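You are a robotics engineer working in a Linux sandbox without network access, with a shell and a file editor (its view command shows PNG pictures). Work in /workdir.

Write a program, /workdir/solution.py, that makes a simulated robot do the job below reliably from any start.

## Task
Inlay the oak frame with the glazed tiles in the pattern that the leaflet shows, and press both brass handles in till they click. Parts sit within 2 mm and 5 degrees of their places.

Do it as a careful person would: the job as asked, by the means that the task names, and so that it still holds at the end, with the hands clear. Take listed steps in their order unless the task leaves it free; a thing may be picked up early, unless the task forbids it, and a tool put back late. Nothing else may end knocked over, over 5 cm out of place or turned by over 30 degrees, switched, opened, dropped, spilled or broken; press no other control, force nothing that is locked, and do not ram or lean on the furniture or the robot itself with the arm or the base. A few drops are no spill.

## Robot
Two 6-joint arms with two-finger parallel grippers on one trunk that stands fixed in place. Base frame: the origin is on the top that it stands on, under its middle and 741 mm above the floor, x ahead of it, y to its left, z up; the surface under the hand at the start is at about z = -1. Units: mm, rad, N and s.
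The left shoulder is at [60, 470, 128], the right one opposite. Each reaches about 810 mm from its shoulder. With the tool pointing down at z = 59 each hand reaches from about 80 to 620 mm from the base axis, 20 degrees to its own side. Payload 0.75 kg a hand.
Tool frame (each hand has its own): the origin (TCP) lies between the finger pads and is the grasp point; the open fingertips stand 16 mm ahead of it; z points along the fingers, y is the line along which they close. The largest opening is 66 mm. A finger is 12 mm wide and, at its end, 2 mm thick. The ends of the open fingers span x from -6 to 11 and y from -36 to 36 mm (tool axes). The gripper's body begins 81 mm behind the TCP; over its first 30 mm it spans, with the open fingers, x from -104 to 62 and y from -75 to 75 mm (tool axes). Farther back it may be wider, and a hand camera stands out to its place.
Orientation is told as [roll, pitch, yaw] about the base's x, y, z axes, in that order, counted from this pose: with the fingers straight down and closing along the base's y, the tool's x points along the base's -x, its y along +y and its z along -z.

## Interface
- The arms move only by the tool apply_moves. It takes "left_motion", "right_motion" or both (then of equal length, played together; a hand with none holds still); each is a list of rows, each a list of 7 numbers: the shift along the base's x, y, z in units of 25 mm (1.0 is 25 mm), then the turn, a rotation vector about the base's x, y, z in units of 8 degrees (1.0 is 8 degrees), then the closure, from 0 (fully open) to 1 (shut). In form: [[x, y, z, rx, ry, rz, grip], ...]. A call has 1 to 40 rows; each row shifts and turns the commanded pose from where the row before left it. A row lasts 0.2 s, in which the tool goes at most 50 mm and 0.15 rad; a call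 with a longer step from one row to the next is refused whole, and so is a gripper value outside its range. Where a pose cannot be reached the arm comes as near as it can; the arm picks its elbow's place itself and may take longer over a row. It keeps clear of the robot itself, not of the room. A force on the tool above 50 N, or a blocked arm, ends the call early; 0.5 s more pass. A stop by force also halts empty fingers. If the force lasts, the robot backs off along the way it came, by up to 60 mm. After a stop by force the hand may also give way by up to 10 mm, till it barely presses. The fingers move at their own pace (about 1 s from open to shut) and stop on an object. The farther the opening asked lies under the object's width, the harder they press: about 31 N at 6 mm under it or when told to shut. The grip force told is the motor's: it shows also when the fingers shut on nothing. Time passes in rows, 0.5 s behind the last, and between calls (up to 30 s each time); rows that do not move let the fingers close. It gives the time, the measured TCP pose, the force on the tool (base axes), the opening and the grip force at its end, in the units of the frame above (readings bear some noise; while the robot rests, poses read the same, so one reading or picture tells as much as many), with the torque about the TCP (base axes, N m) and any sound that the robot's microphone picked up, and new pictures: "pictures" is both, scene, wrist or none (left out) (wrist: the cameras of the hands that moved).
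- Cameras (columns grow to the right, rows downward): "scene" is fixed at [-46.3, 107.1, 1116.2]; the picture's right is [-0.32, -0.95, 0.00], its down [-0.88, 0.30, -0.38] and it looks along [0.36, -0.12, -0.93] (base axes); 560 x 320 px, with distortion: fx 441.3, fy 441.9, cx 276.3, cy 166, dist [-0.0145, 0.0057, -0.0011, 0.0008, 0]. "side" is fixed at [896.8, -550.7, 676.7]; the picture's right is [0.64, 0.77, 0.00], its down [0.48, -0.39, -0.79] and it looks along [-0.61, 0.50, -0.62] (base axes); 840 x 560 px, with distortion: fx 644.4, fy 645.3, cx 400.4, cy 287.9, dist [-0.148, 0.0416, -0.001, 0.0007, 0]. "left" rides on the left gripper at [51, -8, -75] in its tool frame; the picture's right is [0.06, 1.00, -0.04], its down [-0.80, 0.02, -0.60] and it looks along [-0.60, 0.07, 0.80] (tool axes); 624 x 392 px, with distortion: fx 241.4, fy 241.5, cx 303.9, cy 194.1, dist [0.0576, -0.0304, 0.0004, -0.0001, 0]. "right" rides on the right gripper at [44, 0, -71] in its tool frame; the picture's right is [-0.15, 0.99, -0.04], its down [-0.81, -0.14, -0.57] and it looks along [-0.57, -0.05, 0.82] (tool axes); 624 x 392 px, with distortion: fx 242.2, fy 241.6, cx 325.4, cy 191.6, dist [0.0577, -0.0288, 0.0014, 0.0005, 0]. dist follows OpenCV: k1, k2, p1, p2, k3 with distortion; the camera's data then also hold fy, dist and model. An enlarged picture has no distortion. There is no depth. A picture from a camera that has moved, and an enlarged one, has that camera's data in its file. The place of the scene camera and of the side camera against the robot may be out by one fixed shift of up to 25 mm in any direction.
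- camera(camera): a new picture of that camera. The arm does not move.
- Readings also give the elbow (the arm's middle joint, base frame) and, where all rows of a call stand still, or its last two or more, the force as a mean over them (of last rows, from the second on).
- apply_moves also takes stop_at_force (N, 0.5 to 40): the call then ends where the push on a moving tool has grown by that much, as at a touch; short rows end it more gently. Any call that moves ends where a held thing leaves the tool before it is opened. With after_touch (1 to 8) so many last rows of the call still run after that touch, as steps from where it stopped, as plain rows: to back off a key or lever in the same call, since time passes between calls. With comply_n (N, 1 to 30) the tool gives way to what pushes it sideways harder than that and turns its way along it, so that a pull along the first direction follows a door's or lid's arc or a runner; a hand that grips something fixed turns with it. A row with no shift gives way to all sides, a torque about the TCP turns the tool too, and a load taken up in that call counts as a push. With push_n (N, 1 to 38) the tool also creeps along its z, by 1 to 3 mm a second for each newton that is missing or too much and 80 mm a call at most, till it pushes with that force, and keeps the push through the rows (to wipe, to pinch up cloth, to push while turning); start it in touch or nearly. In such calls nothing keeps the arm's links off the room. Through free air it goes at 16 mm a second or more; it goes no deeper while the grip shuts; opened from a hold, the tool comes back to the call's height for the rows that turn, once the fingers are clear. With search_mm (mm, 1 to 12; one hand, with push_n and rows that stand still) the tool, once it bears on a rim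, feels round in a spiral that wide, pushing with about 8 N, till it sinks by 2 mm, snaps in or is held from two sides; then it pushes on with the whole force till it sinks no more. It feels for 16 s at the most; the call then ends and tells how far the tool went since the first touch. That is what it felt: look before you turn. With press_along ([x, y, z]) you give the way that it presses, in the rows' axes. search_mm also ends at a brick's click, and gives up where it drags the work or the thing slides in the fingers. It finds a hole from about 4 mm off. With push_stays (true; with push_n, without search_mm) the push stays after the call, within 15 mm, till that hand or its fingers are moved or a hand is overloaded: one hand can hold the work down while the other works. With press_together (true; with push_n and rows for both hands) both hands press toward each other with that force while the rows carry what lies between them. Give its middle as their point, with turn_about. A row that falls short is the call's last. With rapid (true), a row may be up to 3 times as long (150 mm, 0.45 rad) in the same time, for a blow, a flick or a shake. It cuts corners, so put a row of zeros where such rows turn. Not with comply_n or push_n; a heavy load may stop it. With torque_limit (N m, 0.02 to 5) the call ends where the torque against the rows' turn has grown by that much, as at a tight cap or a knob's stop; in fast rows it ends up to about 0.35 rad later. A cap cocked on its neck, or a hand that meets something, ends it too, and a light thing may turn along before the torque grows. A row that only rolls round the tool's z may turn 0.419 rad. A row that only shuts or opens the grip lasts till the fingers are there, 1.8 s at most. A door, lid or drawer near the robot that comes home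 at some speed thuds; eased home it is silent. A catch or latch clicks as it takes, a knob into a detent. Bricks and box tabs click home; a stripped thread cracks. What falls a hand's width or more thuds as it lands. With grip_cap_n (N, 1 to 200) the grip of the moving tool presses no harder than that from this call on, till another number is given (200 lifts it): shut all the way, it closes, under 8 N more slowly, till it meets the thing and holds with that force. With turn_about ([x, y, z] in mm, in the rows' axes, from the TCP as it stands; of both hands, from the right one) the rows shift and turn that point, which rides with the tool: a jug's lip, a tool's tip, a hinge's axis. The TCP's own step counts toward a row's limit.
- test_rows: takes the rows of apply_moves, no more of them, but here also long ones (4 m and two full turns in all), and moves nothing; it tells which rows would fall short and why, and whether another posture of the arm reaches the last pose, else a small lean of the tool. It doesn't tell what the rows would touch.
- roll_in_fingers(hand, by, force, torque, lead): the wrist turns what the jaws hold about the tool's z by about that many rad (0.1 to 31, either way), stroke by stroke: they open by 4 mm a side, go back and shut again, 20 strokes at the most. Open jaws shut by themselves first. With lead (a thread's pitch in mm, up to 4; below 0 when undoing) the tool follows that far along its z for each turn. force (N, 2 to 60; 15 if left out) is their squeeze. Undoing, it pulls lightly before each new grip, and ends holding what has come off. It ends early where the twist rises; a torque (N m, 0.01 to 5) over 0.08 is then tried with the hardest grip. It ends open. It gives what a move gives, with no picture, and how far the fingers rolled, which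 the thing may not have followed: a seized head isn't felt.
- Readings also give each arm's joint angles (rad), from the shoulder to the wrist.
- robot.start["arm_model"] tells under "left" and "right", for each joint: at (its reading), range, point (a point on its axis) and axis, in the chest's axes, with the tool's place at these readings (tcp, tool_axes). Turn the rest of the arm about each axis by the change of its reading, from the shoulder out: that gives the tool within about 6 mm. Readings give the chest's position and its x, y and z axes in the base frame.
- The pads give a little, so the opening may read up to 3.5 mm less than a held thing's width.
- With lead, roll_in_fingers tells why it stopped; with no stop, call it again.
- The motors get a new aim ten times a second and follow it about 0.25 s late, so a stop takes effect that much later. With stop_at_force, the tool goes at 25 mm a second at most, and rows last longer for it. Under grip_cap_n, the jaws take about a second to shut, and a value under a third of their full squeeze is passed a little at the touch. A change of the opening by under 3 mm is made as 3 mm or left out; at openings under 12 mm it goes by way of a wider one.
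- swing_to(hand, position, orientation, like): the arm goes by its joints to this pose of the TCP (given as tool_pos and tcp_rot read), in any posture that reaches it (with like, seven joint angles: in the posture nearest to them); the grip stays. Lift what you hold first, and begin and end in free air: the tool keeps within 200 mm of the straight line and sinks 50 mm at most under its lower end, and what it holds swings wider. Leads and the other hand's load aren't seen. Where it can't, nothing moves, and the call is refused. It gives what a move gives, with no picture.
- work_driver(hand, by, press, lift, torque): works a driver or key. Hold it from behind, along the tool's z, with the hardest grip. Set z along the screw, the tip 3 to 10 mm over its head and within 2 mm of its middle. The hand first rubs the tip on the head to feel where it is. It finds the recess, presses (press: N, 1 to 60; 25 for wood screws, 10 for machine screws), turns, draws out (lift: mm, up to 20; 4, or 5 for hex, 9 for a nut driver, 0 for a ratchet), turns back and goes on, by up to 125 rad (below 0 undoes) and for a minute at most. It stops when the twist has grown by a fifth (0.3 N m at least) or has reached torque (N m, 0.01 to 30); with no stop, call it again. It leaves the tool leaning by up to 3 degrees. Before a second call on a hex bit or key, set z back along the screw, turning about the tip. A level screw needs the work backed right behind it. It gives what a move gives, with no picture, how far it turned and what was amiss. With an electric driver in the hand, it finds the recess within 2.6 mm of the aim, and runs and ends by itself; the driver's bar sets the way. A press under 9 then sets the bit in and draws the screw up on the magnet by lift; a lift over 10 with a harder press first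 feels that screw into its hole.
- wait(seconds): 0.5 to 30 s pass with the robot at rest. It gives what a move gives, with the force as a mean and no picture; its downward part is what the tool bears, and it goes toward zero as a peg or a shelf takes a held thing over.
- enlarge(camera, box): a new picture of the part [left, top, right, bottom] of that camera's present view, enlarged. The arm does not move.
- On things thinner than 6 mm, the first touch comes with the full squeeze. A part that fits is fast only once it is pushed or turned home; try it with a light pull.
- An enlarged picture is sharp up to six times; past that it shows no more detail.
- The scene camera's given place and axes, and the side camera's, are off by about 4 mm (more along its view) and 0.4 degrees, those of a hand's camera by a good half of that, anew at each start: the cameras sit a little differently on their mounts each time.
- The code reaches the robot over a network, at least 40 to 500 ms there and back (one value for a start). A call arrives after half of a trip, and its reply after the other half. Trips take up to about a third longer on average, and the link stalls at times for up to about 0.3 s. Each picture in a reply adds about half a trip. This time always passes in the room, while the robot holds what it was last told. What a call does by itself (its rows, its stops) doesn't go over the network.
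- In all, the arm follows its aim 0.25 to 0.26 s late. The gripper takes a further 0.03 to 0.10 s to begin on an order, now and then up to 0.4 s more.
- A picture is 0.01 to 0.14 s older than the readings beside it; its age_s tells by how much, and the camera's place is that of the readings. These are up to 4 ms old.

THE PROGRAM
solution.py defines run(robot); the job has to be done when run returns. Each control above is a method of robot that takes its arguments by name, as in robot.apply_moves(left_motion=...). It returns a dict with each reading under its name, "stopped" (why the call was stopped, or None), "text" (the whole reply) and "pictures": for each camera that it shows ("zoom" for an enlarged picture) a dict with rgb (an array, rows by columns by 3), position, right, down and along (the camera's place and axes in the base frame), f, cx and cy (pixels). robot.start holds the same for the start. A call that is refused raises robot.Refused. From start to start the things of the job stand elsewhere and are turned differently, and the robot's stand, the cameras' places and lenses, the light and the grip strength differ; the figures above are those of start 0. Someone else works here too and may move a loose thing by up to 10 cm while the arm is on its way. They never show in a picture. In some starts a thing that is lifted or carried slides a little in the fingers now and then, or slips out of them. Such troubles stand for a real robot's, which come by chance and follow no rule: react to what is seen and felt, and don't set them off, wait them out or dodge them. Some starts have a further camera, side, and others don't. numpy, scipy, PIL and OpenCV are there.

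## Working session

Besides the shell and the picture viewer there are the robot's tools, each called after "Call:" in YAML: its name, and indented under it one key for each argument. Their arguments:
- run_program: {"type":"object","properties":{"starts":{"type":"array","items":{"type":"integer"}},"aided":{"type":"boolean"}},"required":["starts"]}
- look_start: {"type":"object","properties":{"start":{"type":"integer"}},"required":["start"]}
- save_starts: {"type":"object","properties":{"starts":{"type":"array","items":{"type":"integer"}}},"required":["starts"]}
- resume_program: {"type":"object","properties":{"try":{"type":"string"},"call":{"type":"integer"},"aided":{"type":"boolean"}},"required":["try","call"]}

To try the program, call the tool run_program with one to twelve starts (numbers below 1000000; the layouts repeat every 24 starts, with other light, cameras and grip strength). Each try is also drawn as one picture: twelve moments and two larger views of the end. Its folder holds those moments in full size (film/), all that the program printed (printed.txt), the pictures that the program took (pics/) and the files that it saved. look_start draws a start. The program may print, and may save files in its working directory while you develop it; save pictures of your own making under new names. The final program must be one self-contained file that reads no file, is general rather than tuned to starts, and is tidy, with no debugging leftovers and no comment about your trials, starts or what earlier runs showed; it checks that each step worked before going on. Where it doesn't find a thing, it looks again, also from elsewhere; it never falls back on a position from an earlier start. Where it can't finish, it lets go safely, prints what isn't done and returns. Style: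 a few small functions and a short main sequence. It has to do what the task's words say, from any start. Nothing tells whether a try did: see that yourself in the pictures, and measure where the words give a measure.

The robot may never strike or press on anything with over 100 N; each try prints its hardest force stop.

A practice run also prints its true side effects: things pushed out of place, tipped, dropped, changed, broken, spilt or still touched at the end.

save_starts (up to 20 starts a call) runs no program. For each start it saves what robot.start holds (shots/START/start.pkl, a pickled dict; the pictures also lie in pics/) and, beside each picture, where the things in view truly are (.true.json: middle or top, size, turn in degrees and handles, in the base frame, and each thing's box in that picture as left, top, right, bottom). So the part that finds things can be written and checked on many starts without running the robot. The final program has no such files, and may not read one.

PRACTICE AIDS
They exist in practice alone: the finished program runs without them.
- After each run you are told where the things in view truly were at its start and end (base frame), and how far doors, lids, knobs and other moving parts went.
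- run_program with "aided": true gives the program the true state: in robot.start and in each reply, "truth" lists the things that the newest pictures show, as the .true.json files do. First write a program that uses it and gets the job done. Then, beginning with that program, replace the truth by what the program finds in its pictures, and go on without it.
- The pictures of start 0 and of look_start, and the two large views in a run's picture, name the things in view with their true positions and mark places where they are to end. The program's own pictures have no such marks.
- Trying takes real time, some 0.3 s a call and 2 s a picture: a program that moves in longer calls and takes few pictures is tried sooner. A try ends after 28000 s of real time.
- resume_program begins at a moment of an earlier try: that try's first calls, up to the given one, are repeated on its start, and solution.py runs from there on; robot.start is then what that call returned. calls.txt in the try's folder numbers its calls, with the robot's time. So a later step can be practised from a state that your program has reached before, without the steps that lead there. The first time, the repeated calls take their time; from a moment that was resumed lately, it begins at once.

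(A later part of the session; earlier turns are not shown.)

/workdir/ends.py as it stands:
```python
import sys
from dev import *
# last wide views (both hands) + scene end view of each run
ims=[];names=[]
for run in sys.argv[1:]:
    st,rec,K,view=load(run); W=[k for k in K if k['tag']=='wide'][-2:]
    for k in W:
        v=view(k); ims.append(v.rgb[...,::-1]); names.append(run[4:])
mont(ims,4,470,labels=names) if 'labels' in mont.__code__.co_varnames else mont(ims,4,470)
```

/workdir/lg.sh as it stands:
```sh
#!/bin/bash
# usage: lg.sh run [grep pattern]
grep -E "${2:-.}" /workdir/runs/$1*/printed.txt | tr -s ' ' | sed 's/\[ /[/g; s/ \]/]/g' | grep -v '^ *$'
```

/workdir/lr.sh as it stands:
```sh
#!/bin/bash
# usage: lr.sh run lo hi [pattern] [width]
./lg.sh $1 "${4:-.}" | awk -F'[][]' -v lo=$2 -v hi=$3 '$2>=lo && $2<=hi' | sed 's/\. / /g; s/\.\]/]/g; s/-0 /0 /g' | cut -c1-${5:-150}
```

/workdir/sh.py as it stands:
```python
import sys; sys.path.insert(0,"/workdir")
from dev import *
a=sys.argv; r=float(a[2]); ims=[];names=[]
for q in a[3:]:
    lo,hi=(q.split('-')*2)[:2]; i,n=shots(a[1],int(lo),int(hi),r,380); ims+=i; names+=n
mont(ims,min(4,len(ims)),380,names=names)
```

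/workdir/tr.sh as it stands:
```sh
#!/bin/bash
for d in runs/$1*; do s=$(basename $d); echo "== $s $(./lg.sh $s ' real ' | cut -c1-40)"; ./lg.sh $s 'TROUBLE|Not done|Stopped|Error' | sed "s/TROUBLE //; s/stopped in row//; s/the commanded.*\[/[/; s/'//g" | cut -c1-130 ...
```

Call:
run_program:
  starts: [101,108,116,102,103,107,110,111,112,113]

```text
start 101: the program ran to its end; ended at 1777 s after 1305 calls; force stops 0; side effects: none; picture: runs/022_start101/film.png
truly, at the start (base frame, mm): red square tile middle [322.0, 430.0, 18.0], turned 96.0 degrees; red square tile middle [374.0, -428.0, 18.0], turned -2.0 degrees; yellow square tile middle [419.0, 398.0, 18.0], turned 151.0 degrees; yellow square tile middle [358.0, -190.0, 18.0], turned -162.0 degrees; teal square tile middle [246.0, -317.0, 18.0], turned 103.0 degrees; teal square tile middle [160.0, 233.0, 6.0], turned -72.0 degrees; teal square tile middle [237.0, 234.0, 18.0], turned -177.0 degrees; teal square tile middle [479.0, -269.0, 18.0], turned -33.0 degrees; white large triangle tile middle [317.0, 225.0, 18.0], turned 89.0 degrees; white large triangle tile middle [479.0, -401.0, 18.0], turned 102.0 degrees; white large triangle tile middle [306.0, -426.0, 18.0], turned -38.0 degrees; white large triangle tile middle [438.0, 307.0, 18.0], turned 41.0 degrees; yellow large triangle tile middle [230.0, 425.0, 18.0], turned -6.0 degrees; yellow large triangle tile middle [355.0, -300.0, 18.0], turned -150.0 degrees; red small triangle tile middle [498.0, -138.0, 18.0], turned 170.0 degrees; red small triangle tile middle [450.0, 464.0, 18.0], turned 84.0 degrees
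truly, at the end (base frame, mm): red square tile middle [319.0, 48.0, 28.0], turned 49.0 degrees; red square tile middle [324.0, -27.0, 28.0], turned 48.0 degrees; yellow square tile middle [282.0, 9.0, 28.0], turned 48.0 degrees; yellow square tile middle [358.0, 13.0, 28.0], turned -131.0 degrees; teal square tile middle [363.0, -62.0, 28.0], turned 49.0 degrees; teal square tile middle [353.0, 89.0, 28.0], turned -131.0 degrees; teal square tile middle [278.0, 84.0, 28.0], turned -131.0 degrees; teal square tile middle [287.0, -67.0, 28.0], turned -41.0 degrees; white large triangle tile middle [376.0, 53.0, 28.0], turned 94.0 degrees; white large triangle tile middle [265.0, -30.0, 28.0], turned -87.0 degrees; white large triangle tile middle [381.0, -24.0, 28.0], turned 93.0 degrees; white large triangle tile middle [260.0, 45.0, 28.0], turned -86.0 degrees; yellow large triangle tile middle [315.0, 107.0, 28.0], turned -177.0 degrees; yellow large triangle tile middle [327.0, -85.0, 28.0], turned 3.0 degrees; red small triangle tile middle [385.0, -82.0, 28.0], turned 93.0 degrees; red small triangle tile middle [373.0, 111.0, 28.0], turned -176.0 degrees

start 108: the program ran to its end; ended at 1725 s after 1604 calls; force stops 0; side effects: none; picture: runs/022_start108/film.png
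truly, at the start (base frame, mm): red square tile middle [305.0, -312.0, 11.0], turned 3.0 degrees; red square tile middle [322.0, -425.0, 7.0], turned 98.0 degrees; yellow square tile middle [351.0, -168.0, 11.0], turned 27.0 degrees; yellow square tile middle [383.0, -371.0, 11.0], turned -102.0 degrees; teal square tile middle [289.0, 422.0, 11.0], turned 133.0 degrees; teal square tile middle [225.0, 359.0, 11.0], turned -4.0 degrees; teal square tile middle [481.0, 501.0, 9.0], turned 49.0 degrees; teal square tile middle [368.0, 406.0, 11.0], turned 13.0 degrees; white large triangle tile middle [483.0, -268.0, 11.0], turned 116.0 degrees; white large triangle tile middle [465.0, -394.0, 11.0], turned -83.0 degrees; white large triangle tile middle [131.0, -309.0, -1.0], turned -121.0 degrees; white large triangle tile middle [137.0, 281.0, -1.0], turned -166.0 degrees; yellow large triangle tile middle [465.0, 420.0, 11.0], turned 14.0 degrees; yellow large triangle tile middle [345.0, 240.0, 11.0], turned -11.0 degrees; red small triangle tile middle [477.0, -135.0, 11.0], turned 48.0 degrees; red small triangle tile middle [318.0, 508.0, 8.0], turned 178.0 degrees
truly, at the end (base frame, mm): red square tile middle [300.0, 81.0, 21.0], turned 45.0 degrees; red square tile middle [299.0, 4.0, 21.0], turned 135.0 degrees; yellow square tile middle [337.0, 43.0, 21.0], turned -45.0 degrees; yellow square tile middle [261.0, 43.0, 21.0], turned -46.0 degrees; teal square tile middle [337.0, -34.0, 21.0], turned 135.0 degrees; teal square tile middle [338.0, 119.0, 21.0], turned -45.0 degrees; teal square tile middle [262.0, 119.0, 21.0], turned -46.0 degrees; teal square tile middle [261.0, -34.0, 21.0], turned -45.0 degrees; white large triangle tile middle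 [358.0, 81.0, 21.0], turned 90.0 degrees; white large triangle tile middle [241.0, 4.0, 21.0], turned -90.0 degrees; white large triangle tile middle [358.0, 5.0, 21.0], turned 90.0 degrees; white large triangle tile middle [241.0, 82.0, 21.0], turned -91.0 degrees; yellow large triangle tile middle [299.0, -53.0, 21.0], turned -1.0 degrees; yellow large triangle tile middle [299.0, 140.0, 21.0], turned 180.0 degrees; red small triangle tile middle [358.0, -53.0, 21.0], turned 90.0 degrees; red small triangle tile middle [358.0, 140.0, 21.0], turned 180.0 degrees

start 116: the program ran to its end; ended at 2327 s after 1438 calls; force stops 0; side effects: none; picture: runs/022_start116/film.png
truly, at the start (base frame, mm): red square tile middle [425.0, -288.0, 10.0], turned 77.0 degrees; red square tile middle [330.0, 446.0, 10.0], turned -114.0 degrees; yellow square tile middle [312.0, -350.0, 10.0], turned 71.0 degrees; yellow square tile middle [238.0, 276.0, 10.0], turned 56.0 degrees; teal square tile middle [149.0, -230.0, 4.0], turned 63.0 degrees; teal square tile middle [46.0, 287.0, -2.0], turned 140.0 degrees; teal square tile middle [302.0, -185.0, 10.0], turned -39.0 degrees; teal square tile middle [498.0, 429.0, 8.0], turned 160.0 degrees; white large triangle tile middle [378.0, 240.0, 10.0], turned -92.0 degrees; white large triangle tile middle [344.0, 362.0, 10.0], turned 177.0 degrees; white large triangle tile middle [56.0, -278.0, -2.0], turned 172.0 degrees; white large triangle tile middle [147.0, 315.0, -2.0], turned -2.0 degrees; yellow large triangle tile middle [462.0, -384.0, 10.0], turned -174.0 degrees; yellow large triangle tile middle [334.0, -263.0, 10.0], turned 164.0 degrees; red small triangle tile middle [394.0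, -151.0, 10.0], turned -72.0 degrees; red small triangle tile middle [428.0, 509.0, 7.0], turned -119.0 degrees
truly, at the end (base frame, mm): red square tile middle [293.0, 8.0, 20.0], turned 134.0 degrees; red square tile middle [295.0, 84.0, 20.0], turned -136.0 degrees; yellow square tile middle [332.0, 44.0, 20.0], turned 43.0 degrees; yellow square tile middle [256.0, 46.0, 20.0], turned 44.0 degrees; teal square tile middle [254.0, -30.0, 20.0], turned 44.0 degrees; teal square tile middle [257.0, 122.0, 20.0], turned -136.0 degrees; teal square tile middle [331.0, -31.0, 20.0], turned -47.0 degrees; teal square tile middle [333.0, 121.0, 20.0], turned 134.0 degrees; white large triangle tile middle [237.0, 84.0, 20.0], turned -91.0 degrees; white large triangle tile middle [353.0, 82.0, 20.0], turned 89.0 degrees; white large triangle tile middle [351.0, 6.0, 20.0], turned 89.0 degrees; white large triangle tile middle [236.0, 8.0, 20.0], turned -91.0 degrees; yellow large triangle tile middle [293.0, -51.0, 20.0], turned -1.0 degrees; yellow large triangle tile middle [296.0, 142.0, 20.0], turned 179.0 degrees; red small triangle tile middle [233.0, -50.0, 20.0], turned -1.0 degrees; red small triangle tile middle [354.0, 141.0, 20.0], turned -91.0 degrees

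start 102: the program ran to its end; ended at 4436 s after 2325 calls; force stops 0; side effects: none; picture: runs/022_start102/film.png
truly, at the start (base frame, mm): red square tile middle [460.0, -306.0, 17.0], turned 105.0 degrees; red square tile middle [425.0, 299.0, 17.0], turned -130.0 degrees; yellow square tile middle [317.0, 389.0, 17.0], turned -89.0 degrees; yellow square tile middle [357.0, -191.0, 17.0], turned -152.0 degrees; teal square tile middle [210.0, -295.0, 15.0], turned -110.0 degrees; teal square tile middle [218.0, 298.0, 17.0], turned 146.0 degrees; teal square tile middle [276.0, 232.0, 17.0], turned 171.0 degrees; teal square tile middle [478.0, -228.0, 17.0], turned -91.0 degrees; white large triangle tile middle [412.0, -325.0, 17.0], turned -35.0 degrees; white large triangle tile middle [374.0, 218.0, 17.0], turned 9.0 degrees; white large triangle tile middle [319.0, -413.0, 17.0], turned 174.0 degrees; white large triangle tile middle [254.0, 425.0, 17.0], turned -64.0 degrees; yellow large triangle tile middle [480.0, 358.0, 17.0], turned 122.0 degrees; yellow large triangle tile middle [497.0, -427.0, 17.0], turned 159.0 degrees; red small triangle tile middle [448.0, -130.0, 17.0], turned 124.0 degrees; red small triangle tile middle [424.0, 427.0, 17.0], turned -169.0 degrees
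truly, at the end (base frame, mm): red square tile middle [325.0, -33.0, 27.0], turned 135.0 degrees; red square tile middle [324.0, 43.0, 27.0], turned 135.0 degrees; yellow square tile middle [287.0, 5.0, 27.0], turned -134.0 degrees; yellow square tile middle [362.0, 6.0, 27.0], turned -135.0 degrees; teal square tile middle [288.0, -71.0, 27.0], turned 135.0 degrees; teal square tile middle [287.0, 81.0, 27.0], turned 136.0 degrees; teal square tile middle [362.0, 81.0, 27.0], turned -134.0 degrees; teal square tile middle [363.0, -69.0, 27.0], turned -134.0 degrees; white large triangle tile middle [267.0, -33.0, 27.0], turned -90.0 degrees; white large triangle tile middle [266.0, 43.0, 27.0], turned -89.0 degrees; white large triangle tile middle [384.0, -32.0, 27.0], turned 91.0 degrees; white large triangle tile middle [382.0, 44.0, 27.0], turned 90.0 degrees; yellow large triangle tile middle [324.0, 101.0, 27.0], turned -179.0 degrees; yellow large triangle tile middle [326.0, -91.0, 27.0], turned 0.0 degrees; red small triangle tile middle [385.0, -90.0, 27.0], turned 91.0 degrees; red small triangle tile middle [383.0, 103.0, 27.0], turned -178.0 degrees

start 103: the program ran to its end; ended at 1530 s after 1313 calls; force stops 0; side effects: none; picture: runs/022_start103/film.png
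truly, at the start (base frame, mm): red square tile middle [416.0, -416.0, 16.0], turned 34.0 degrees; red square tile middle [426.0, -560.0, 4.0], turned -175.0 degrees; yellow square tile middle [248.0, -381.0, 16.0], turned 33.0 degrees; yellow square tile middle [354.0, 282.0, 16.0], turned 96.0 degrees; teal square tile middle [286.0, 367.0, 16.0], turned -92.0 degrees; teal square tile middle [151.0, 282.0, 12.0], turned -50.0 degrees; teal square tile middle [235.0, 152.0, 16.0], turned -167.0 degrees; teal square tile middle [386.0, -242.0, 16.0], turned 91.0 degrees; white large triangle tile middle [522.0, -331.0, 16.0], turned -143.0 degrees; white large triangle tile middle [474.0, 262.0, 16.0], turned -138.0 degrees; white large triangle tile middle [319.0, -366.0, 16.0], turned -77.0 degrees; white large triangle tile middle [229.0, 237.0, 16.0], turned 79.0 degrees; yellow large triangle tile middle [557.0, -393.0, 4.0], turned 25.0 degrees; yellow large triangle tile middle [491.0, -70.0, 16.0], turned 66.0 degrees; red small triangle tile middle [468.0, -248.0, 16.0], turned -165.0 degrees; red small triangle tile middle [455.0, 339.0, 16.0], turned -57.0 degrees
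truly, at the end (base frame, mm): red square tile middle [305.0, -21.0, 26.0], turned 50.0 degrees; red square tile middle [311.0, -96.0, 26.0], turned -130.0 degrees; yellow square tile middle [270.0, -63.0, 26.0], turned 50.0 degrees; yellow square tile middle [346.0, -56.0, 26.0], turned 140.0 degrees; teal square tile middle [276.0, -138.0, 26.0], turned 50.0 degrees; teal square tile middle [264.0, 13.0, 26.0], turned 50.0 degrees; teal square tile middle [339.0, 19.0, 26.0], turned -130.0 degrees; teal square tile middle [352.0, -131.0, 26.0], turned 50.0 degrees; white large triangle tile middle [253.0, -103.0, 26.0], turned -85.0 degrees; white large triangle tile middle [247.0, -26.0, 26.0], turned -86.0 degrees; white large triangle tile middle [369.0, -92.0, 26.0], turned 95.0 degrees; white large triangle tile middle [363.0, -16.0, 26.0], turned 95.0 degrees; yellow large triangle tile middle [299.0, 37.0, 26.0], turned -175.0 degrees; yellow large triangle tile middle [316.0, -154.0, 26.0], turned 5.0 degrees; red small triangle tile middle [375.0, -151.0, 26.0], turned 95.0 degrees; red small triangle tile middle [257.0, -161.0, 26.0], turned 5.0 degrees

start 107: the program ran to its end; ended at 1581 s after 1375 calls; force stops 0; side effects: none; picture: runs/022_start107/film.png
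truly, at the start (base frame, mm): red square tile middle [386.0, -433.0, 3.0], turned -157.0 degrees; red square tile middle [393.0, -261.0, 15.0], turned -83.0 degrees; yellow square tile middle [281.0, 372.0, 15.0], turned 55.0 degrees; yellow square tile middle [339.0, -150.0, 15.0], turned 112.0 degrees; teal square tile middle [190.0, -270.0, 9.0], turned -19.0 degrees; teal square tile middle [499.0, 391.0, 15.0], turned -143.0 degrees; teal square tile middle [248.0, 301.0, 15.0], turned 78.0 degrees; teal square tile middle [403.0, 367.0, 15.0], turned 167.0 degrees; white large triangle tile middle [490.0, -422.0, 3.0], turned -174.0 degrees; white large triangle tile middle [332.0, 430.0, 15.0], turned -84.0 degrees; white large triangle tile middle [259.0, -371.0, 15.0], turned 54.0 degrees; white large triangle tile middle [198.0, 421.0, 15.0], turned 75.0 degrees; yellow large triangle tile middle [539.0, -286.0, 3.0], turned 139.0 degrees; yellow large triangle tile middle [355.0, 264.0, 15.0], turned -97.0 degrees; red small triangle tile middle [467.0, -118.0, 15.0], turned -139.0 degrees; red small triangle tile middle [466.0, 444.0, 15.0], turned -178.0 degrees
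truly, at the end (base frame, mm): red square tile middle [321.0, 38.0, 25.0], turned -134.0 degrees; red square tile middle [318.0, 114.0, 25.0], turned 136.0 degrees; yellow square tile middle [357.0, 77.0, 25.0], turned 46.0 degrees; yellow square tile middle [281.0, 76.0, 25.0], turned 136.0 degrees; teal square tile middle [283.0, 1.0, 25.0], turned -44.0 degrees; teal square tile middle [359.0, 2.0, 25.0], turned -134.0 degrees; teal square tile middle [355.0, 153.0, 25.0], turned 136.0 degrees; teal square tile middle [280.0, 151.0, 25.0], turned 136.0 degrees; white large triangle tile middle [263.0, 37.0, 25.0], turned -89.0 degrees; white large triangle tile middle [376.0, 115.0, 25.0], turned 92.0 degrees; white large triangle tile middle [377.0, 40.0, 25.0], turned 91.0 degrees; white large triangle tile middle [260.0, 113.0, 25.0], turned -89.0 degrees; yellow large triangle tile middle [321.0, -19.0, 25.0], turned 1.0 degrees; yellow large triangle tile middle [316.0, 173.0, 25.0], turned -179.0 degrees; red small triangle tile middle [262.0, -22.0, 25.0], turned 1.0 degrees; red small triangle tile middle [376.0, 174.0, 25.0], turned -179.0 degrees

start 110: the program ran to its end; ended at 2819 s after 1857 calls; force stops 0; side effects: none; picture: runs/022_start110/film.png
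truly, at the start (base frame, mm): red square tile middle [413.0, -444.0, 9.0], turned 1.0 degrees; red square tile middle [505.0, -305.0, 10.0], turned 0.0 degrees; yellow square tile middle [252.0, 217.0, 12.0], turned -21.0 degrees; yellow square tile middle [357.0, -180.0, 12.0], turned 29.0 degrees; teal square tile middle [201.0, -306.0, 12.0], turned -143.0 degrees; teal square tile middle [188.0, 296.0, 6.0], turned 87.0 degrees; teal square tile middle [451.0, 432.0, 12.0], turned -42.0 degrees; teal square tile middle [350.0, 294.0, 12.0], turned -151.0 degrees; white large triangle tile middle [456.0, -373.0, 12.0], turned 173.0 degrees; white large triangle tile middle [489.0, 286.0, 12.0], turned 151.0 degrees; white large triangle tile middle [71.0, -271.0, 0.0], turned -163.0 degrees; white large triangle tile middle [363.0, -286.0, 12.0], turned 166.0 degrees; yellow large triangle tile middle [338.0, 220.0, 12.0], turned 43.0 degrees; yellow large triangle tile middle [249.0, 420.0, 12.0], turned -87.0 degrees; red small triangle tile middle [454.0, -173.0, 12.0], turned 158.0 degrees; red small triangle tile middle [486.0, 374.0, 12.0], turned -59.0 degrees
truly, at the end (base frame, mm): red square tile middle [315.0, 54.0, 22.0], turned 43.0 degrees; red square tile middle [315.0, -22.0, 22.0], turned 44.0 degrees; yellow square tile middle [276.0, 17.0, 22.0], turned -46.0 degrees; yellow square tile middle [352.0, 16.0, 22.0], turned 44.0 degrees; teal square tile middle [275.0, -59.0, 22.0], turned -137.0 degrees; teal square tile middle [278.0, 92.0, 22.0], turned 134.0 degrees; teal square tile middle [354.0, 90.0, 22.0], turned -46.0 degrees; teal square tile middle [351.0, -62.0, 22.0], turned -137.0 degrees; white large triangle tile middle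 [255.0, -22.0, 22.0], turned -91.0 degrees; white large triangle tile middle [373.0, 53.0, 22.0], turned 89.0 degrees; white large triangle tile middle [372.0, -23.0, 22.0], turned 89.0 degrees; white large triangle tile middle [258.0, 55.0, 22.0], turned -91.0 degrees; yellow large triangle tile middle [316.0, 112.0, 22.0], turned 179.0 degrees; yellow large triangle tile middle [313.0, -80.0, 22.0], turned -2.0 degrees; red small triangle tile middle [372.0, -83.0, 22.0], turned 90.0 degrees; red small triangle tile middle [374.0, 112.0, 22.0], turned 179.0 degrees

start 111: the program ran to its end; ended at 1180 s after 1137 calls; force stops 0; side effects: none; picture: runs/022_start111/film.png
truly, at the start (base frame, mm): red square tile middle [552.0, -400.0, 0.0], turned 30.0 degrees; red square tile middle [344.0, -509.0, 7.0], turned -37.0 degrees; yellow square tile middle [270.0, -333.0, 12.0], turned -175.0 degrees; yellow square tile middle [461.0, 385.0, 12.0], turned -45.0 degrees; teal square tile middle [337.0, 375.0, 12.0], turned -5.0 degrees; teal square tile middle [275.0, 304.0, 12.0], turned -139.0 degrees; teal square tile middle [340.0, -243.0, 12.0], turned 16.0 degrees; teal square tile middle [366.0, 221.0, 12.0], turned 25.0 degrees; white large triangle tile middle [308.0, 164.0, 12.0], turned 127.0 degrees; white large triangle tile middle [502.0, 216.0, 12.0], turned -178.0 degrees; white large triangle tile middle [273.0, -418.0, 12.0], turned 162.0 degrees; white large triangle tile middle [175.0, 205.0, 0.0], turned 180.0 degrees; yellow large triangle tile middle [464.0, -509.0, 3.0], turned -141.0 degrees; yellow large triangle tile middle [358.0, -318.0, 12.0], turned -139.0 degrees; red small triangle tile middle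 [438.0, -229.0, 12.0], turned 29.0 degrees; red small triangle tile middle [314.0, 404.0, 12.0], turned -67.0 degrees
truly, at the end (base frame, mm): red square tile middle [321.0, -72.0, 22.0], turned 136.0 degrees; red square tile middle [320.0, 5.0, 22.0], turned 45.0 degrees; yellow square tile middle [359.0, -34.0, 22.0], turned 135.0 degrees; yellow square tile middle [283.0, -34.0, 22.0], turned -44.0 degrees; teal square tile middle [360.0, -110.0, 22.0], turned 135.0 degrees; teal square tile middle [358.0, 42.0, 22.0], turned -134.0 degrees; teal square tile middle [283.0, -110.0, 22.0], turned 45.0 degrees; teal square tile middle [283.0, 41.0, 22.0], turned -45.0 degrees; white large triangle tile middle [378.0, 4.0, 22.0], turned 90.0 degrees; white large triangle tile middle [263.0, -72.0, 22.0], turned -89.0 degrees; white large triangle tile middle [380.0, -72.0, 22.0], turned 90.0 degrees; white large triangle tile middle [263.0, 3.0, 22.0], turned -90.0 degrees; yellow large triangle tile middle [320.0, 62.0, 22.0], turned -180.0 degrees; yellow large triangle tile middle [321.0, -129.0, 22.0], turned 0.0 degrees; red small triangle tile middle [381.0, -131.0, 22.0], turned 91.0 degrees; red small triangle tile middle [262.0, 62.0, 22.0], turned -90.0 degrees

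start 112: the program ran to its end; ended at 1292 s after 1278 calls; force stops 0; side effects: none; picture: runs/022_start112/film.png
truly, at the start (base frame, mm): red square tile middle [546.0, -254.0, -2.0], turned -163.0 degrees; red square tile middle [375.0, -278.0, 10.0], turned 84.0 degrees; yellow square tile middle [529.0, 346.0, 10.0], turned 99.0 degrees; yellow square tile middle [293.0, 267.0, 10.0], turned -8.0 degrees; teal square tile middle [117.0, -174.0, -2.0], turned 71.0 degrees; teal square tile middle [215.0, 414.0, 5.0], turned 162.0 degrees; teal square tile middle [372.0, -146.0, 10.0], turned -8.0 degrees; teal square tile middle [454.0, 451.0, 10.0], turned 34.0 degrees; white large triangle tile middle [379.0, -444.0, -2.0], turned 169.0 degrees; white large triangle tile middle [362.0, 268.0, 10.0], turned 152.0 degrees; white large triangle tile middle [358.0, 469.0, 10.0], turned -168.0 degrees; white large triangle tile middle [134.0, 313.0, -2.0], turned 103.0 degrees; yellow large triangle tile middle [498.0, -331.0, 10.0], turned -37.0 degrees; yellow large triangle tile middle [219.0, -267.0, 10.0], turned -55.0 degrees; red small triangle tile middle [447.0, -131.0, 10.0], turned 108.0 degrees; red small triangle tile middle [431.0, 320.0, 10.0], turned -169.0 degrees
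truly, at the end (base frame, mm): red square tile middle [331.0, 99.0, 20.0], turned -138.0 degrees; red square tile middle [327.0, 22.0, 20.0], turned 42.0 degrees; yellow square tile middle [366.0, 60.0, 20.0], turned 132.0 degrees; yellow square tile middle [291.0, 63.0, 20.0], turned -48.0 degrees; teal square tile middle [288.0, -13.0, 20.0], turned 43.0 degrees; teal square tile middle [295.0, 139.0, 20.0], turned 42.0 degrees; teal square tile middle [364.0, -17.0, 20.0], turned -48.0 degrees; teal square tile middle [370.0, 135.0, 20.0], turned -47.0 degrees; white large triangle tile middle [270.0, 25.0, 20.0], turned -92.0 degrees; white large triangle tile middle [389.0, 95.0, 20.0], turned 87.0 degrees; white large triangle tile middle [386.0, 19.0, 20.0], turned 87.0 degrees; white large triangle tile middle [273.0, 102.0, 20.0], turned -92.0 degrees; yellow large triangle tile middle [334.0, 157.0, 20.0], turned 177.0 degrees; yellow large triangle tile middle [324.0, -35.0, 20.0], turned -3.0 degrees; red small triangle tile middle [384.0, -39.0, 20.0], turned 88.0 degrees; red small triangle tile middle [392.0, 155.0, 20.0], turned 177.0 degrees

start 113: the program ran to its end; ended at 1813 s after 1393 calls; force stops 0; side effects: none; picture: runs/022_start113/film.png
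truly, at the start (base frame, mm): red square tile middle [332.0, -416.0, 14.0], turned -9.0 degrees; red square tile middle [417.0, -455.0, 10.0], turned -78.0 degrees; yellow square tile middle [456.0, 420.0, 14.0], turned -169.0 degrees; yellow square tile middle [331.0, -175.0, 14.0], turned 172.0 degrees; teal square tile middle [202.0, -339.0, 14.0], turned -54.0 degrees; teal square tile middle [95.0, 295.0, 2.0], turned 100.0 degrees; teal square tile middle [202.0, 225.0, 11.0], turned 37.0 degrees; teal square tile middle [379.0, 421.0, 14.0], turned -7.0 degrees; white large triangle tile middle [400.0, 276.0, 14.0], turned 27.0 degrees; white large triangle tile middle [295.0, 463.0, 14.0], turned 134.0 degrees; white large triangle tile middle [168.0, -240.0, 9.0], turned 84.0 degrees; white large triangle tile middle [356.0, 191.0, 14.0], turned 179.0 degrees; yellow large triangle tile middle [481.0, -384.0, 10.0], turned 12.0 degrees; yellow large triangle tile middle [295.0, -268.0, 14.0], turned 112.0 degrees; red small triangle tile middle [472.0, -177.0, 14.0], turned -121.0 degrees; red small triangle tile middle [494.0, 247.0, 14.0], turned 169.0 degrees
truly, at the end (base frame, mm): red square tile middle [309.0, 57.0, 24.0], turned 41.0 degrees; red square tile middle [304.0, -18.0, 24.0], turned -49.0 degrees; yellow square tile middle [269.0, 22.0, 24.0], turned 130.0 degrees; yellow square tile middle [344.0, 17.0, 24.0], turned 130.0 degrees; teal square tile middle [338.0, -59.0, 24.0], turned -50.0 degrees; teal square tile middle [350.0, 93.0, 24.0], turned 131.0 degrees; teal square tile middle [274.0, 97.0, 24.0], turned 131.0 degrees; teal square tile middle [263.0, -53.0, 24.0], turned -50.0 degrees; white large triangle tile middle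 [251.0, 61.0, 24.0], turned -95.0 degrees; white large triangle tile middle [246.0, -15.0, 24.0], turned -95.0 degrees; white large triangle tile middle [361.0, -23.0, 24.0], turned 86.0 degrees; white large triangle tile middle [367.0, 53.0, 24.0], turned 85.0 degrees; yellow large triangle tile middle [314.0, 115.0, 24.0], turned 175.0 degrees; yellow large triangle tile middle [299.0, -76.0, 24.0], turned -5.0 degrees; red small triangle tile middle [240.0, -72.0, 24.0], turned -5.0 degrees; red small triangle tile middle [255.0, 120.0, 24.0], turned -96.0 degrees
```

```bash
cd /workdir; ./tr.sh 022 | cut -c1-150; cat heard.py; python3 heard.py 022
```

```text
== 022_start101 [1305] real 1956 cpu 168
[241] the square was lost from sight [pick, look_again, track]
[870] the left arm was stopped:  11 (left hand): the held thing left the tool; [insert, bring, go, follow, send]
[1171] the handle was not gripped well [pick]
== 022_start102 [2325] real 6165 cpu 2656
[240] the left arm was stopped:  7 (left hand): the held thing left the tool; [insert, bring, go, follow, send]
[541] a square is not where it was seen [look_over, inspect]
[619] a square is not where it was seen [look_over, inspect]
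[710] the square was not gripped well [pick]
[858] a large triangle is not where it was seen [look_over, inspect]
[1205] the small triangle was not gripped well [pick]
[1311] a small triangle is not where it was seen [look_over, inspect]
[1433] a small triangle is not where it was seen [look_over, inspect]
[1738] the square was lost from sight [seat, track]
[1816] a square is not where it was seen [look_over, inspect]
[1894] a square is not where it was seen [look_over, inspect]
[2028] the handle was not gripped well [pick]
[2076] a handle is not where it was seen [look_over, inspect]
== 022_start103 [1313] real 1635 cpu 112
[656] the right arm was stopped:  12 (right hand): the held thing left the tool; the command [insert, bring, go, follow, send]
== 022_start107 [1375] real 1785 cpu 166
[431] the left arm was stopped:  10 (left hand): the held thing left the tool; [insert, bring, go, follow, send]
[923] the small triangle was lost from sight [insert, align, measure, track]
[1268] a handle is not where it was seen [approach, inspect]
== 022_start108 [1604] real 2261 cpu 303
[134] a square is not where it was seen [look_over, inspect]
[432] the left arm was stopped:  7 (left hand): the held thing left the tool; [insert, bring, go, follow, send]
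[1102] the small triangle could not be lined up [insert, align]
[1222] a small triangle is not where it was seen [look_over, inspect]
[1248] a small triangle is not where it was seen [look_over, inspect]
[1489] the right arm was stopped:  4 (right hand): the held thing left the tool; the commande [pick, move, follow, send]
== 022_start110 [1857] real 3457 cpu 870
[157] a square is not where it was seen [approach, inspect]
[536] the frame is not where it was [insert, align, measure, frame_views, correction]
[951] the small triangle was not gripped well [pick]
[1073] a small triangle is not where it was seen [look_over, inspect]
[1130] the small triangle was not gripped well [pick]
[1324] the small triangle was not gripped well [pick]
[1559] the frame is not where it was [insert, align, measure, frame_views, correction]
[1628] the frame is not where it was [insert, align, measure, frame_views, correction]
== 022_start111 [1137] real 1478 cpu 135
[91] a square is not where it was seen [approach, inspect]
== 022_start112 [1278] real 1535 cpu 138
[955] a small triangle is not where it was seen [look_over, inspect]
[1081] a handle is not where it was seen [look_over, inspect]
== 022_start113 [1393] real 2450 cpu 598
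[255] the left arm was stopped:  4 (left hand): the held thing left the tool; [pick, move, follow, send]
[419] the square was lost from sight [insert, align, measure, track]
[991] the right arm was stopped:  19 (right hand): the held thing left the tool; the command [insert, bring, go, follow, send]
[1257] the right arm was stopped:  4 (right hand): the held thing left the tool; the commande [pick, move, follow, send]
== 022_start116 [1438] real 2816 cpu 658
[1103] the frame is not where it was [insert, align, measure, frame_views, correction]
[1228] no teal square was found []
[1308] a square is not where it was seen [look_over, inspect]
import sys,glob,pickle
for run in sys.argv[1:]:
  for d in sorted(glob.glob('/workdir/runs/%s*'%run)):
    st,rec,K=pickle.load(open(d+'/rec.pkl','rb'))
    print(d[-8:],[(i,str(r[2]['heard'])[:60]) for i,r in enumerate(rec) if isinstance(r[2],dict) and r[2].get('heard')])
start101 [(1142, 'snap'), (1277, 'snap')]
start102 [(2212, 'snap'), (2297, 'snap')]
start103 [(1218, 'snap'), (1286, 'snap')]
start107 [(1231, 'snap'), (1347, 'snap')]
start108 [(1464, 'snap'), (1576, 'snap')]
start110 [(1707, 'snap'), (1829, 'snap')]
start111 [(1012, 'snap'), (1109, 'snap')]
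start112 [(1167, 'snap'), (1250, 'snap')]
start113 [(1235, 'snap'), (1365, 'snap')]
start116 [(1067, 'snap'), (1196, 'snap')]
```

```bash
cd /workdir && sed -i 's/^mont(ims,4,470.*/mont(ims,6,310,names=names)/' ends.py && python3 ends.py 022_start{101,108,116,102,103,107,110,111,112,113}
```

```text
(no output)
```

View /workdir/tmp/a.png

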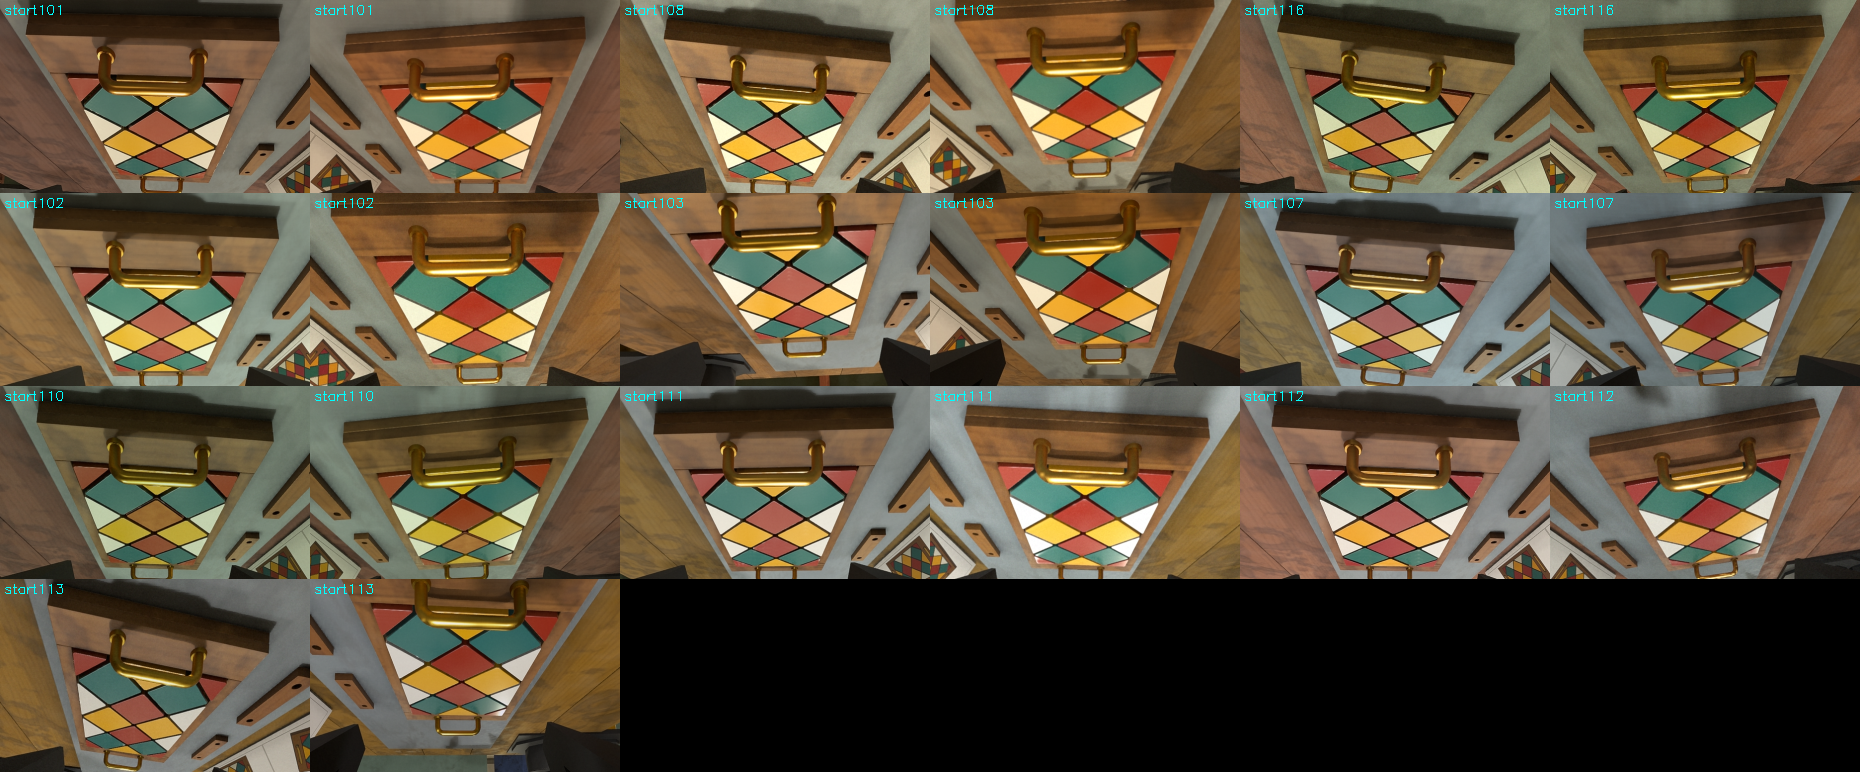

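```bash
cd /workdir && ./lr.sh 022_start110 60 260 'NEXT|inspect|foot|plan|TROUBLE|gripped' 150 | head -32; ./lg.sh 022_start116 'foot' | head;  python3 sh.py 022_start110 50 86-135
```

```text
[85] NEXT red square [415.2 -439.5 4.1 23.4 0.4 0.6] [0.68 0.57]
[88] inspect r 0.99 [413 -448.1 15.3 157.3 -0.1 -179.2] [-0.4 5.8 -12.7 2.2 -166.1 -69.4] [0.62 0.5]
[88] plan 3 right cost 24.3 pick [412.9 -439.1 23.2 0.1 9.3 90.8] [0 0 0] put [279.7 -210.4 41.8 0 -58 135]
[91] inspect r 0.99 [414.1 -447.9 15.3 -157.2 0 0.8] [-0.1 5.4 -12.1 -2.2 166 69.6] [0.62 0.46]
[91] plan 3 right cost 23.8 pick [414 -439 23.1 0 9.2 90.8] [0 0 0] put [279.7 -210.4 41.8 0 -58 135]
[98] gripped [0.24 0.54 0.08] 49.5 50.0 [-1.8 0 -0.2]
[106] NEXT red square [504.3 -303.6 3.5 22.9 0.1 89.9] [0.61 0.49]
[109] inspect r 0.92 [503.3 -305.9 3.8 24.1 -0.1 90.4] [0.2 0.1 -0.8 0 0 0] [0.62 0.49]
[109] plan 0 right cost 3.4 pick [513.7 -305.9 24.5 0.1 16.1 0.4] [0 0 0] put [316.1 -21.1 37.7 0 -8 44.1]
[112] inspect r 0.95 [503.8 -305.3 3.6 23.3 -0.3 90.5] [0 0 -0.7 0 0 0] [0.63 0.49]
[118] gripped [-0.18 -0.25 -0.61] 49.5 50.0 [1.7 0 2.6]
[144] NEXT red square [204 -305.1 5.8 0 0 36.8] [-0.04 0.05]
[149] inspect r 0.99 [203.7 -304.2 5.6 0 0 37.2] [0.3 0.2 -1 0.4 -0.2 0] [-0.55 0.11]
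[149] NEXT red square [277 -207.7 30.5 -90 0 45] [0 0]
[152] foot -37.59000067412853
[152] inspect r 0.91 [277.5 -208.4 31.5 -88.8 2 45.1] [0.3 0.3 -1.2 0 0 0] [0.76 0.64]
[152] plan 0 left cost 15.2 pick [264.8 -195.1 43.1 -3.7 -56.7 -41.8] [0 0 0] put [324.8 62 33.2 0 32 44.1]
[157] TROUBLE a square is not where it was seen ['approach', 'inspect']
[180] NEXT red square [253.1 217.2 5.9 0 0 68.8] [0.14 1.66]
[183] inspect l 0.99 [253.5 218.9 5.6 0 0 68.7] [0 0 -0.1 0.1 0.4 0] [0.13 1.11]
[183] NEXT red square [190 295.8 1.2 3 -13.6 -2.7] [-0.64 0.09]
[186] inspect l 0.99 [192.8 295.8 1.9 -3.7 -15.5 -2.8] [0.5 -0.4 -1.9 0 0 0] [-0.5 0.1]
[186] NEXT red square [358.5 -178.9 5.8 0 0 29.2] [0.1 0.86]
[191] inspect r 0.99 [357.5 -180.5 5.6 0 0 29.5] [0.1 0.1 -0.4 -0.1 0.2 0] [0.21 1.5]
[191] NEXT red square [451.5 432.5 5.7 0 0 47.6] [-0.43 0.13]
[196] inspect l 0.89 [454 431.3 5.6 0 0 47.6] [0.1 -0.2 -0.7 -0.5 0.6 0] [-0.54 0.09]
[196] NEXT red square [278.4 -206.4 30.9 -8.7 -86.9 -36.6] [0.32 0.58]
[201] foot -41.88000112771988
[201] inspect r 0.87 [277.1 -208.3 31.3 85 -88.5 -130] [-0.4 -0.3 1.4 0 0 0] [0.77 0.68]
[201] plan 2 right cost 10.4 pick [274.8 -201.5 33.4 0.1 -1.5 45] [0 0 0] put [275.7 -201.7 29.9 42 0 45]
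[206] gripped [-0.34 0.17 -1.01] 12.2 13.0 [1 0.8 6.7]
[216] NEXT red square [275.8 -206.5 24.1 0 -48 -45] [0.78 0.68]
[879] foot -29.038889408111572
[882] foot -32.29999876022339
```

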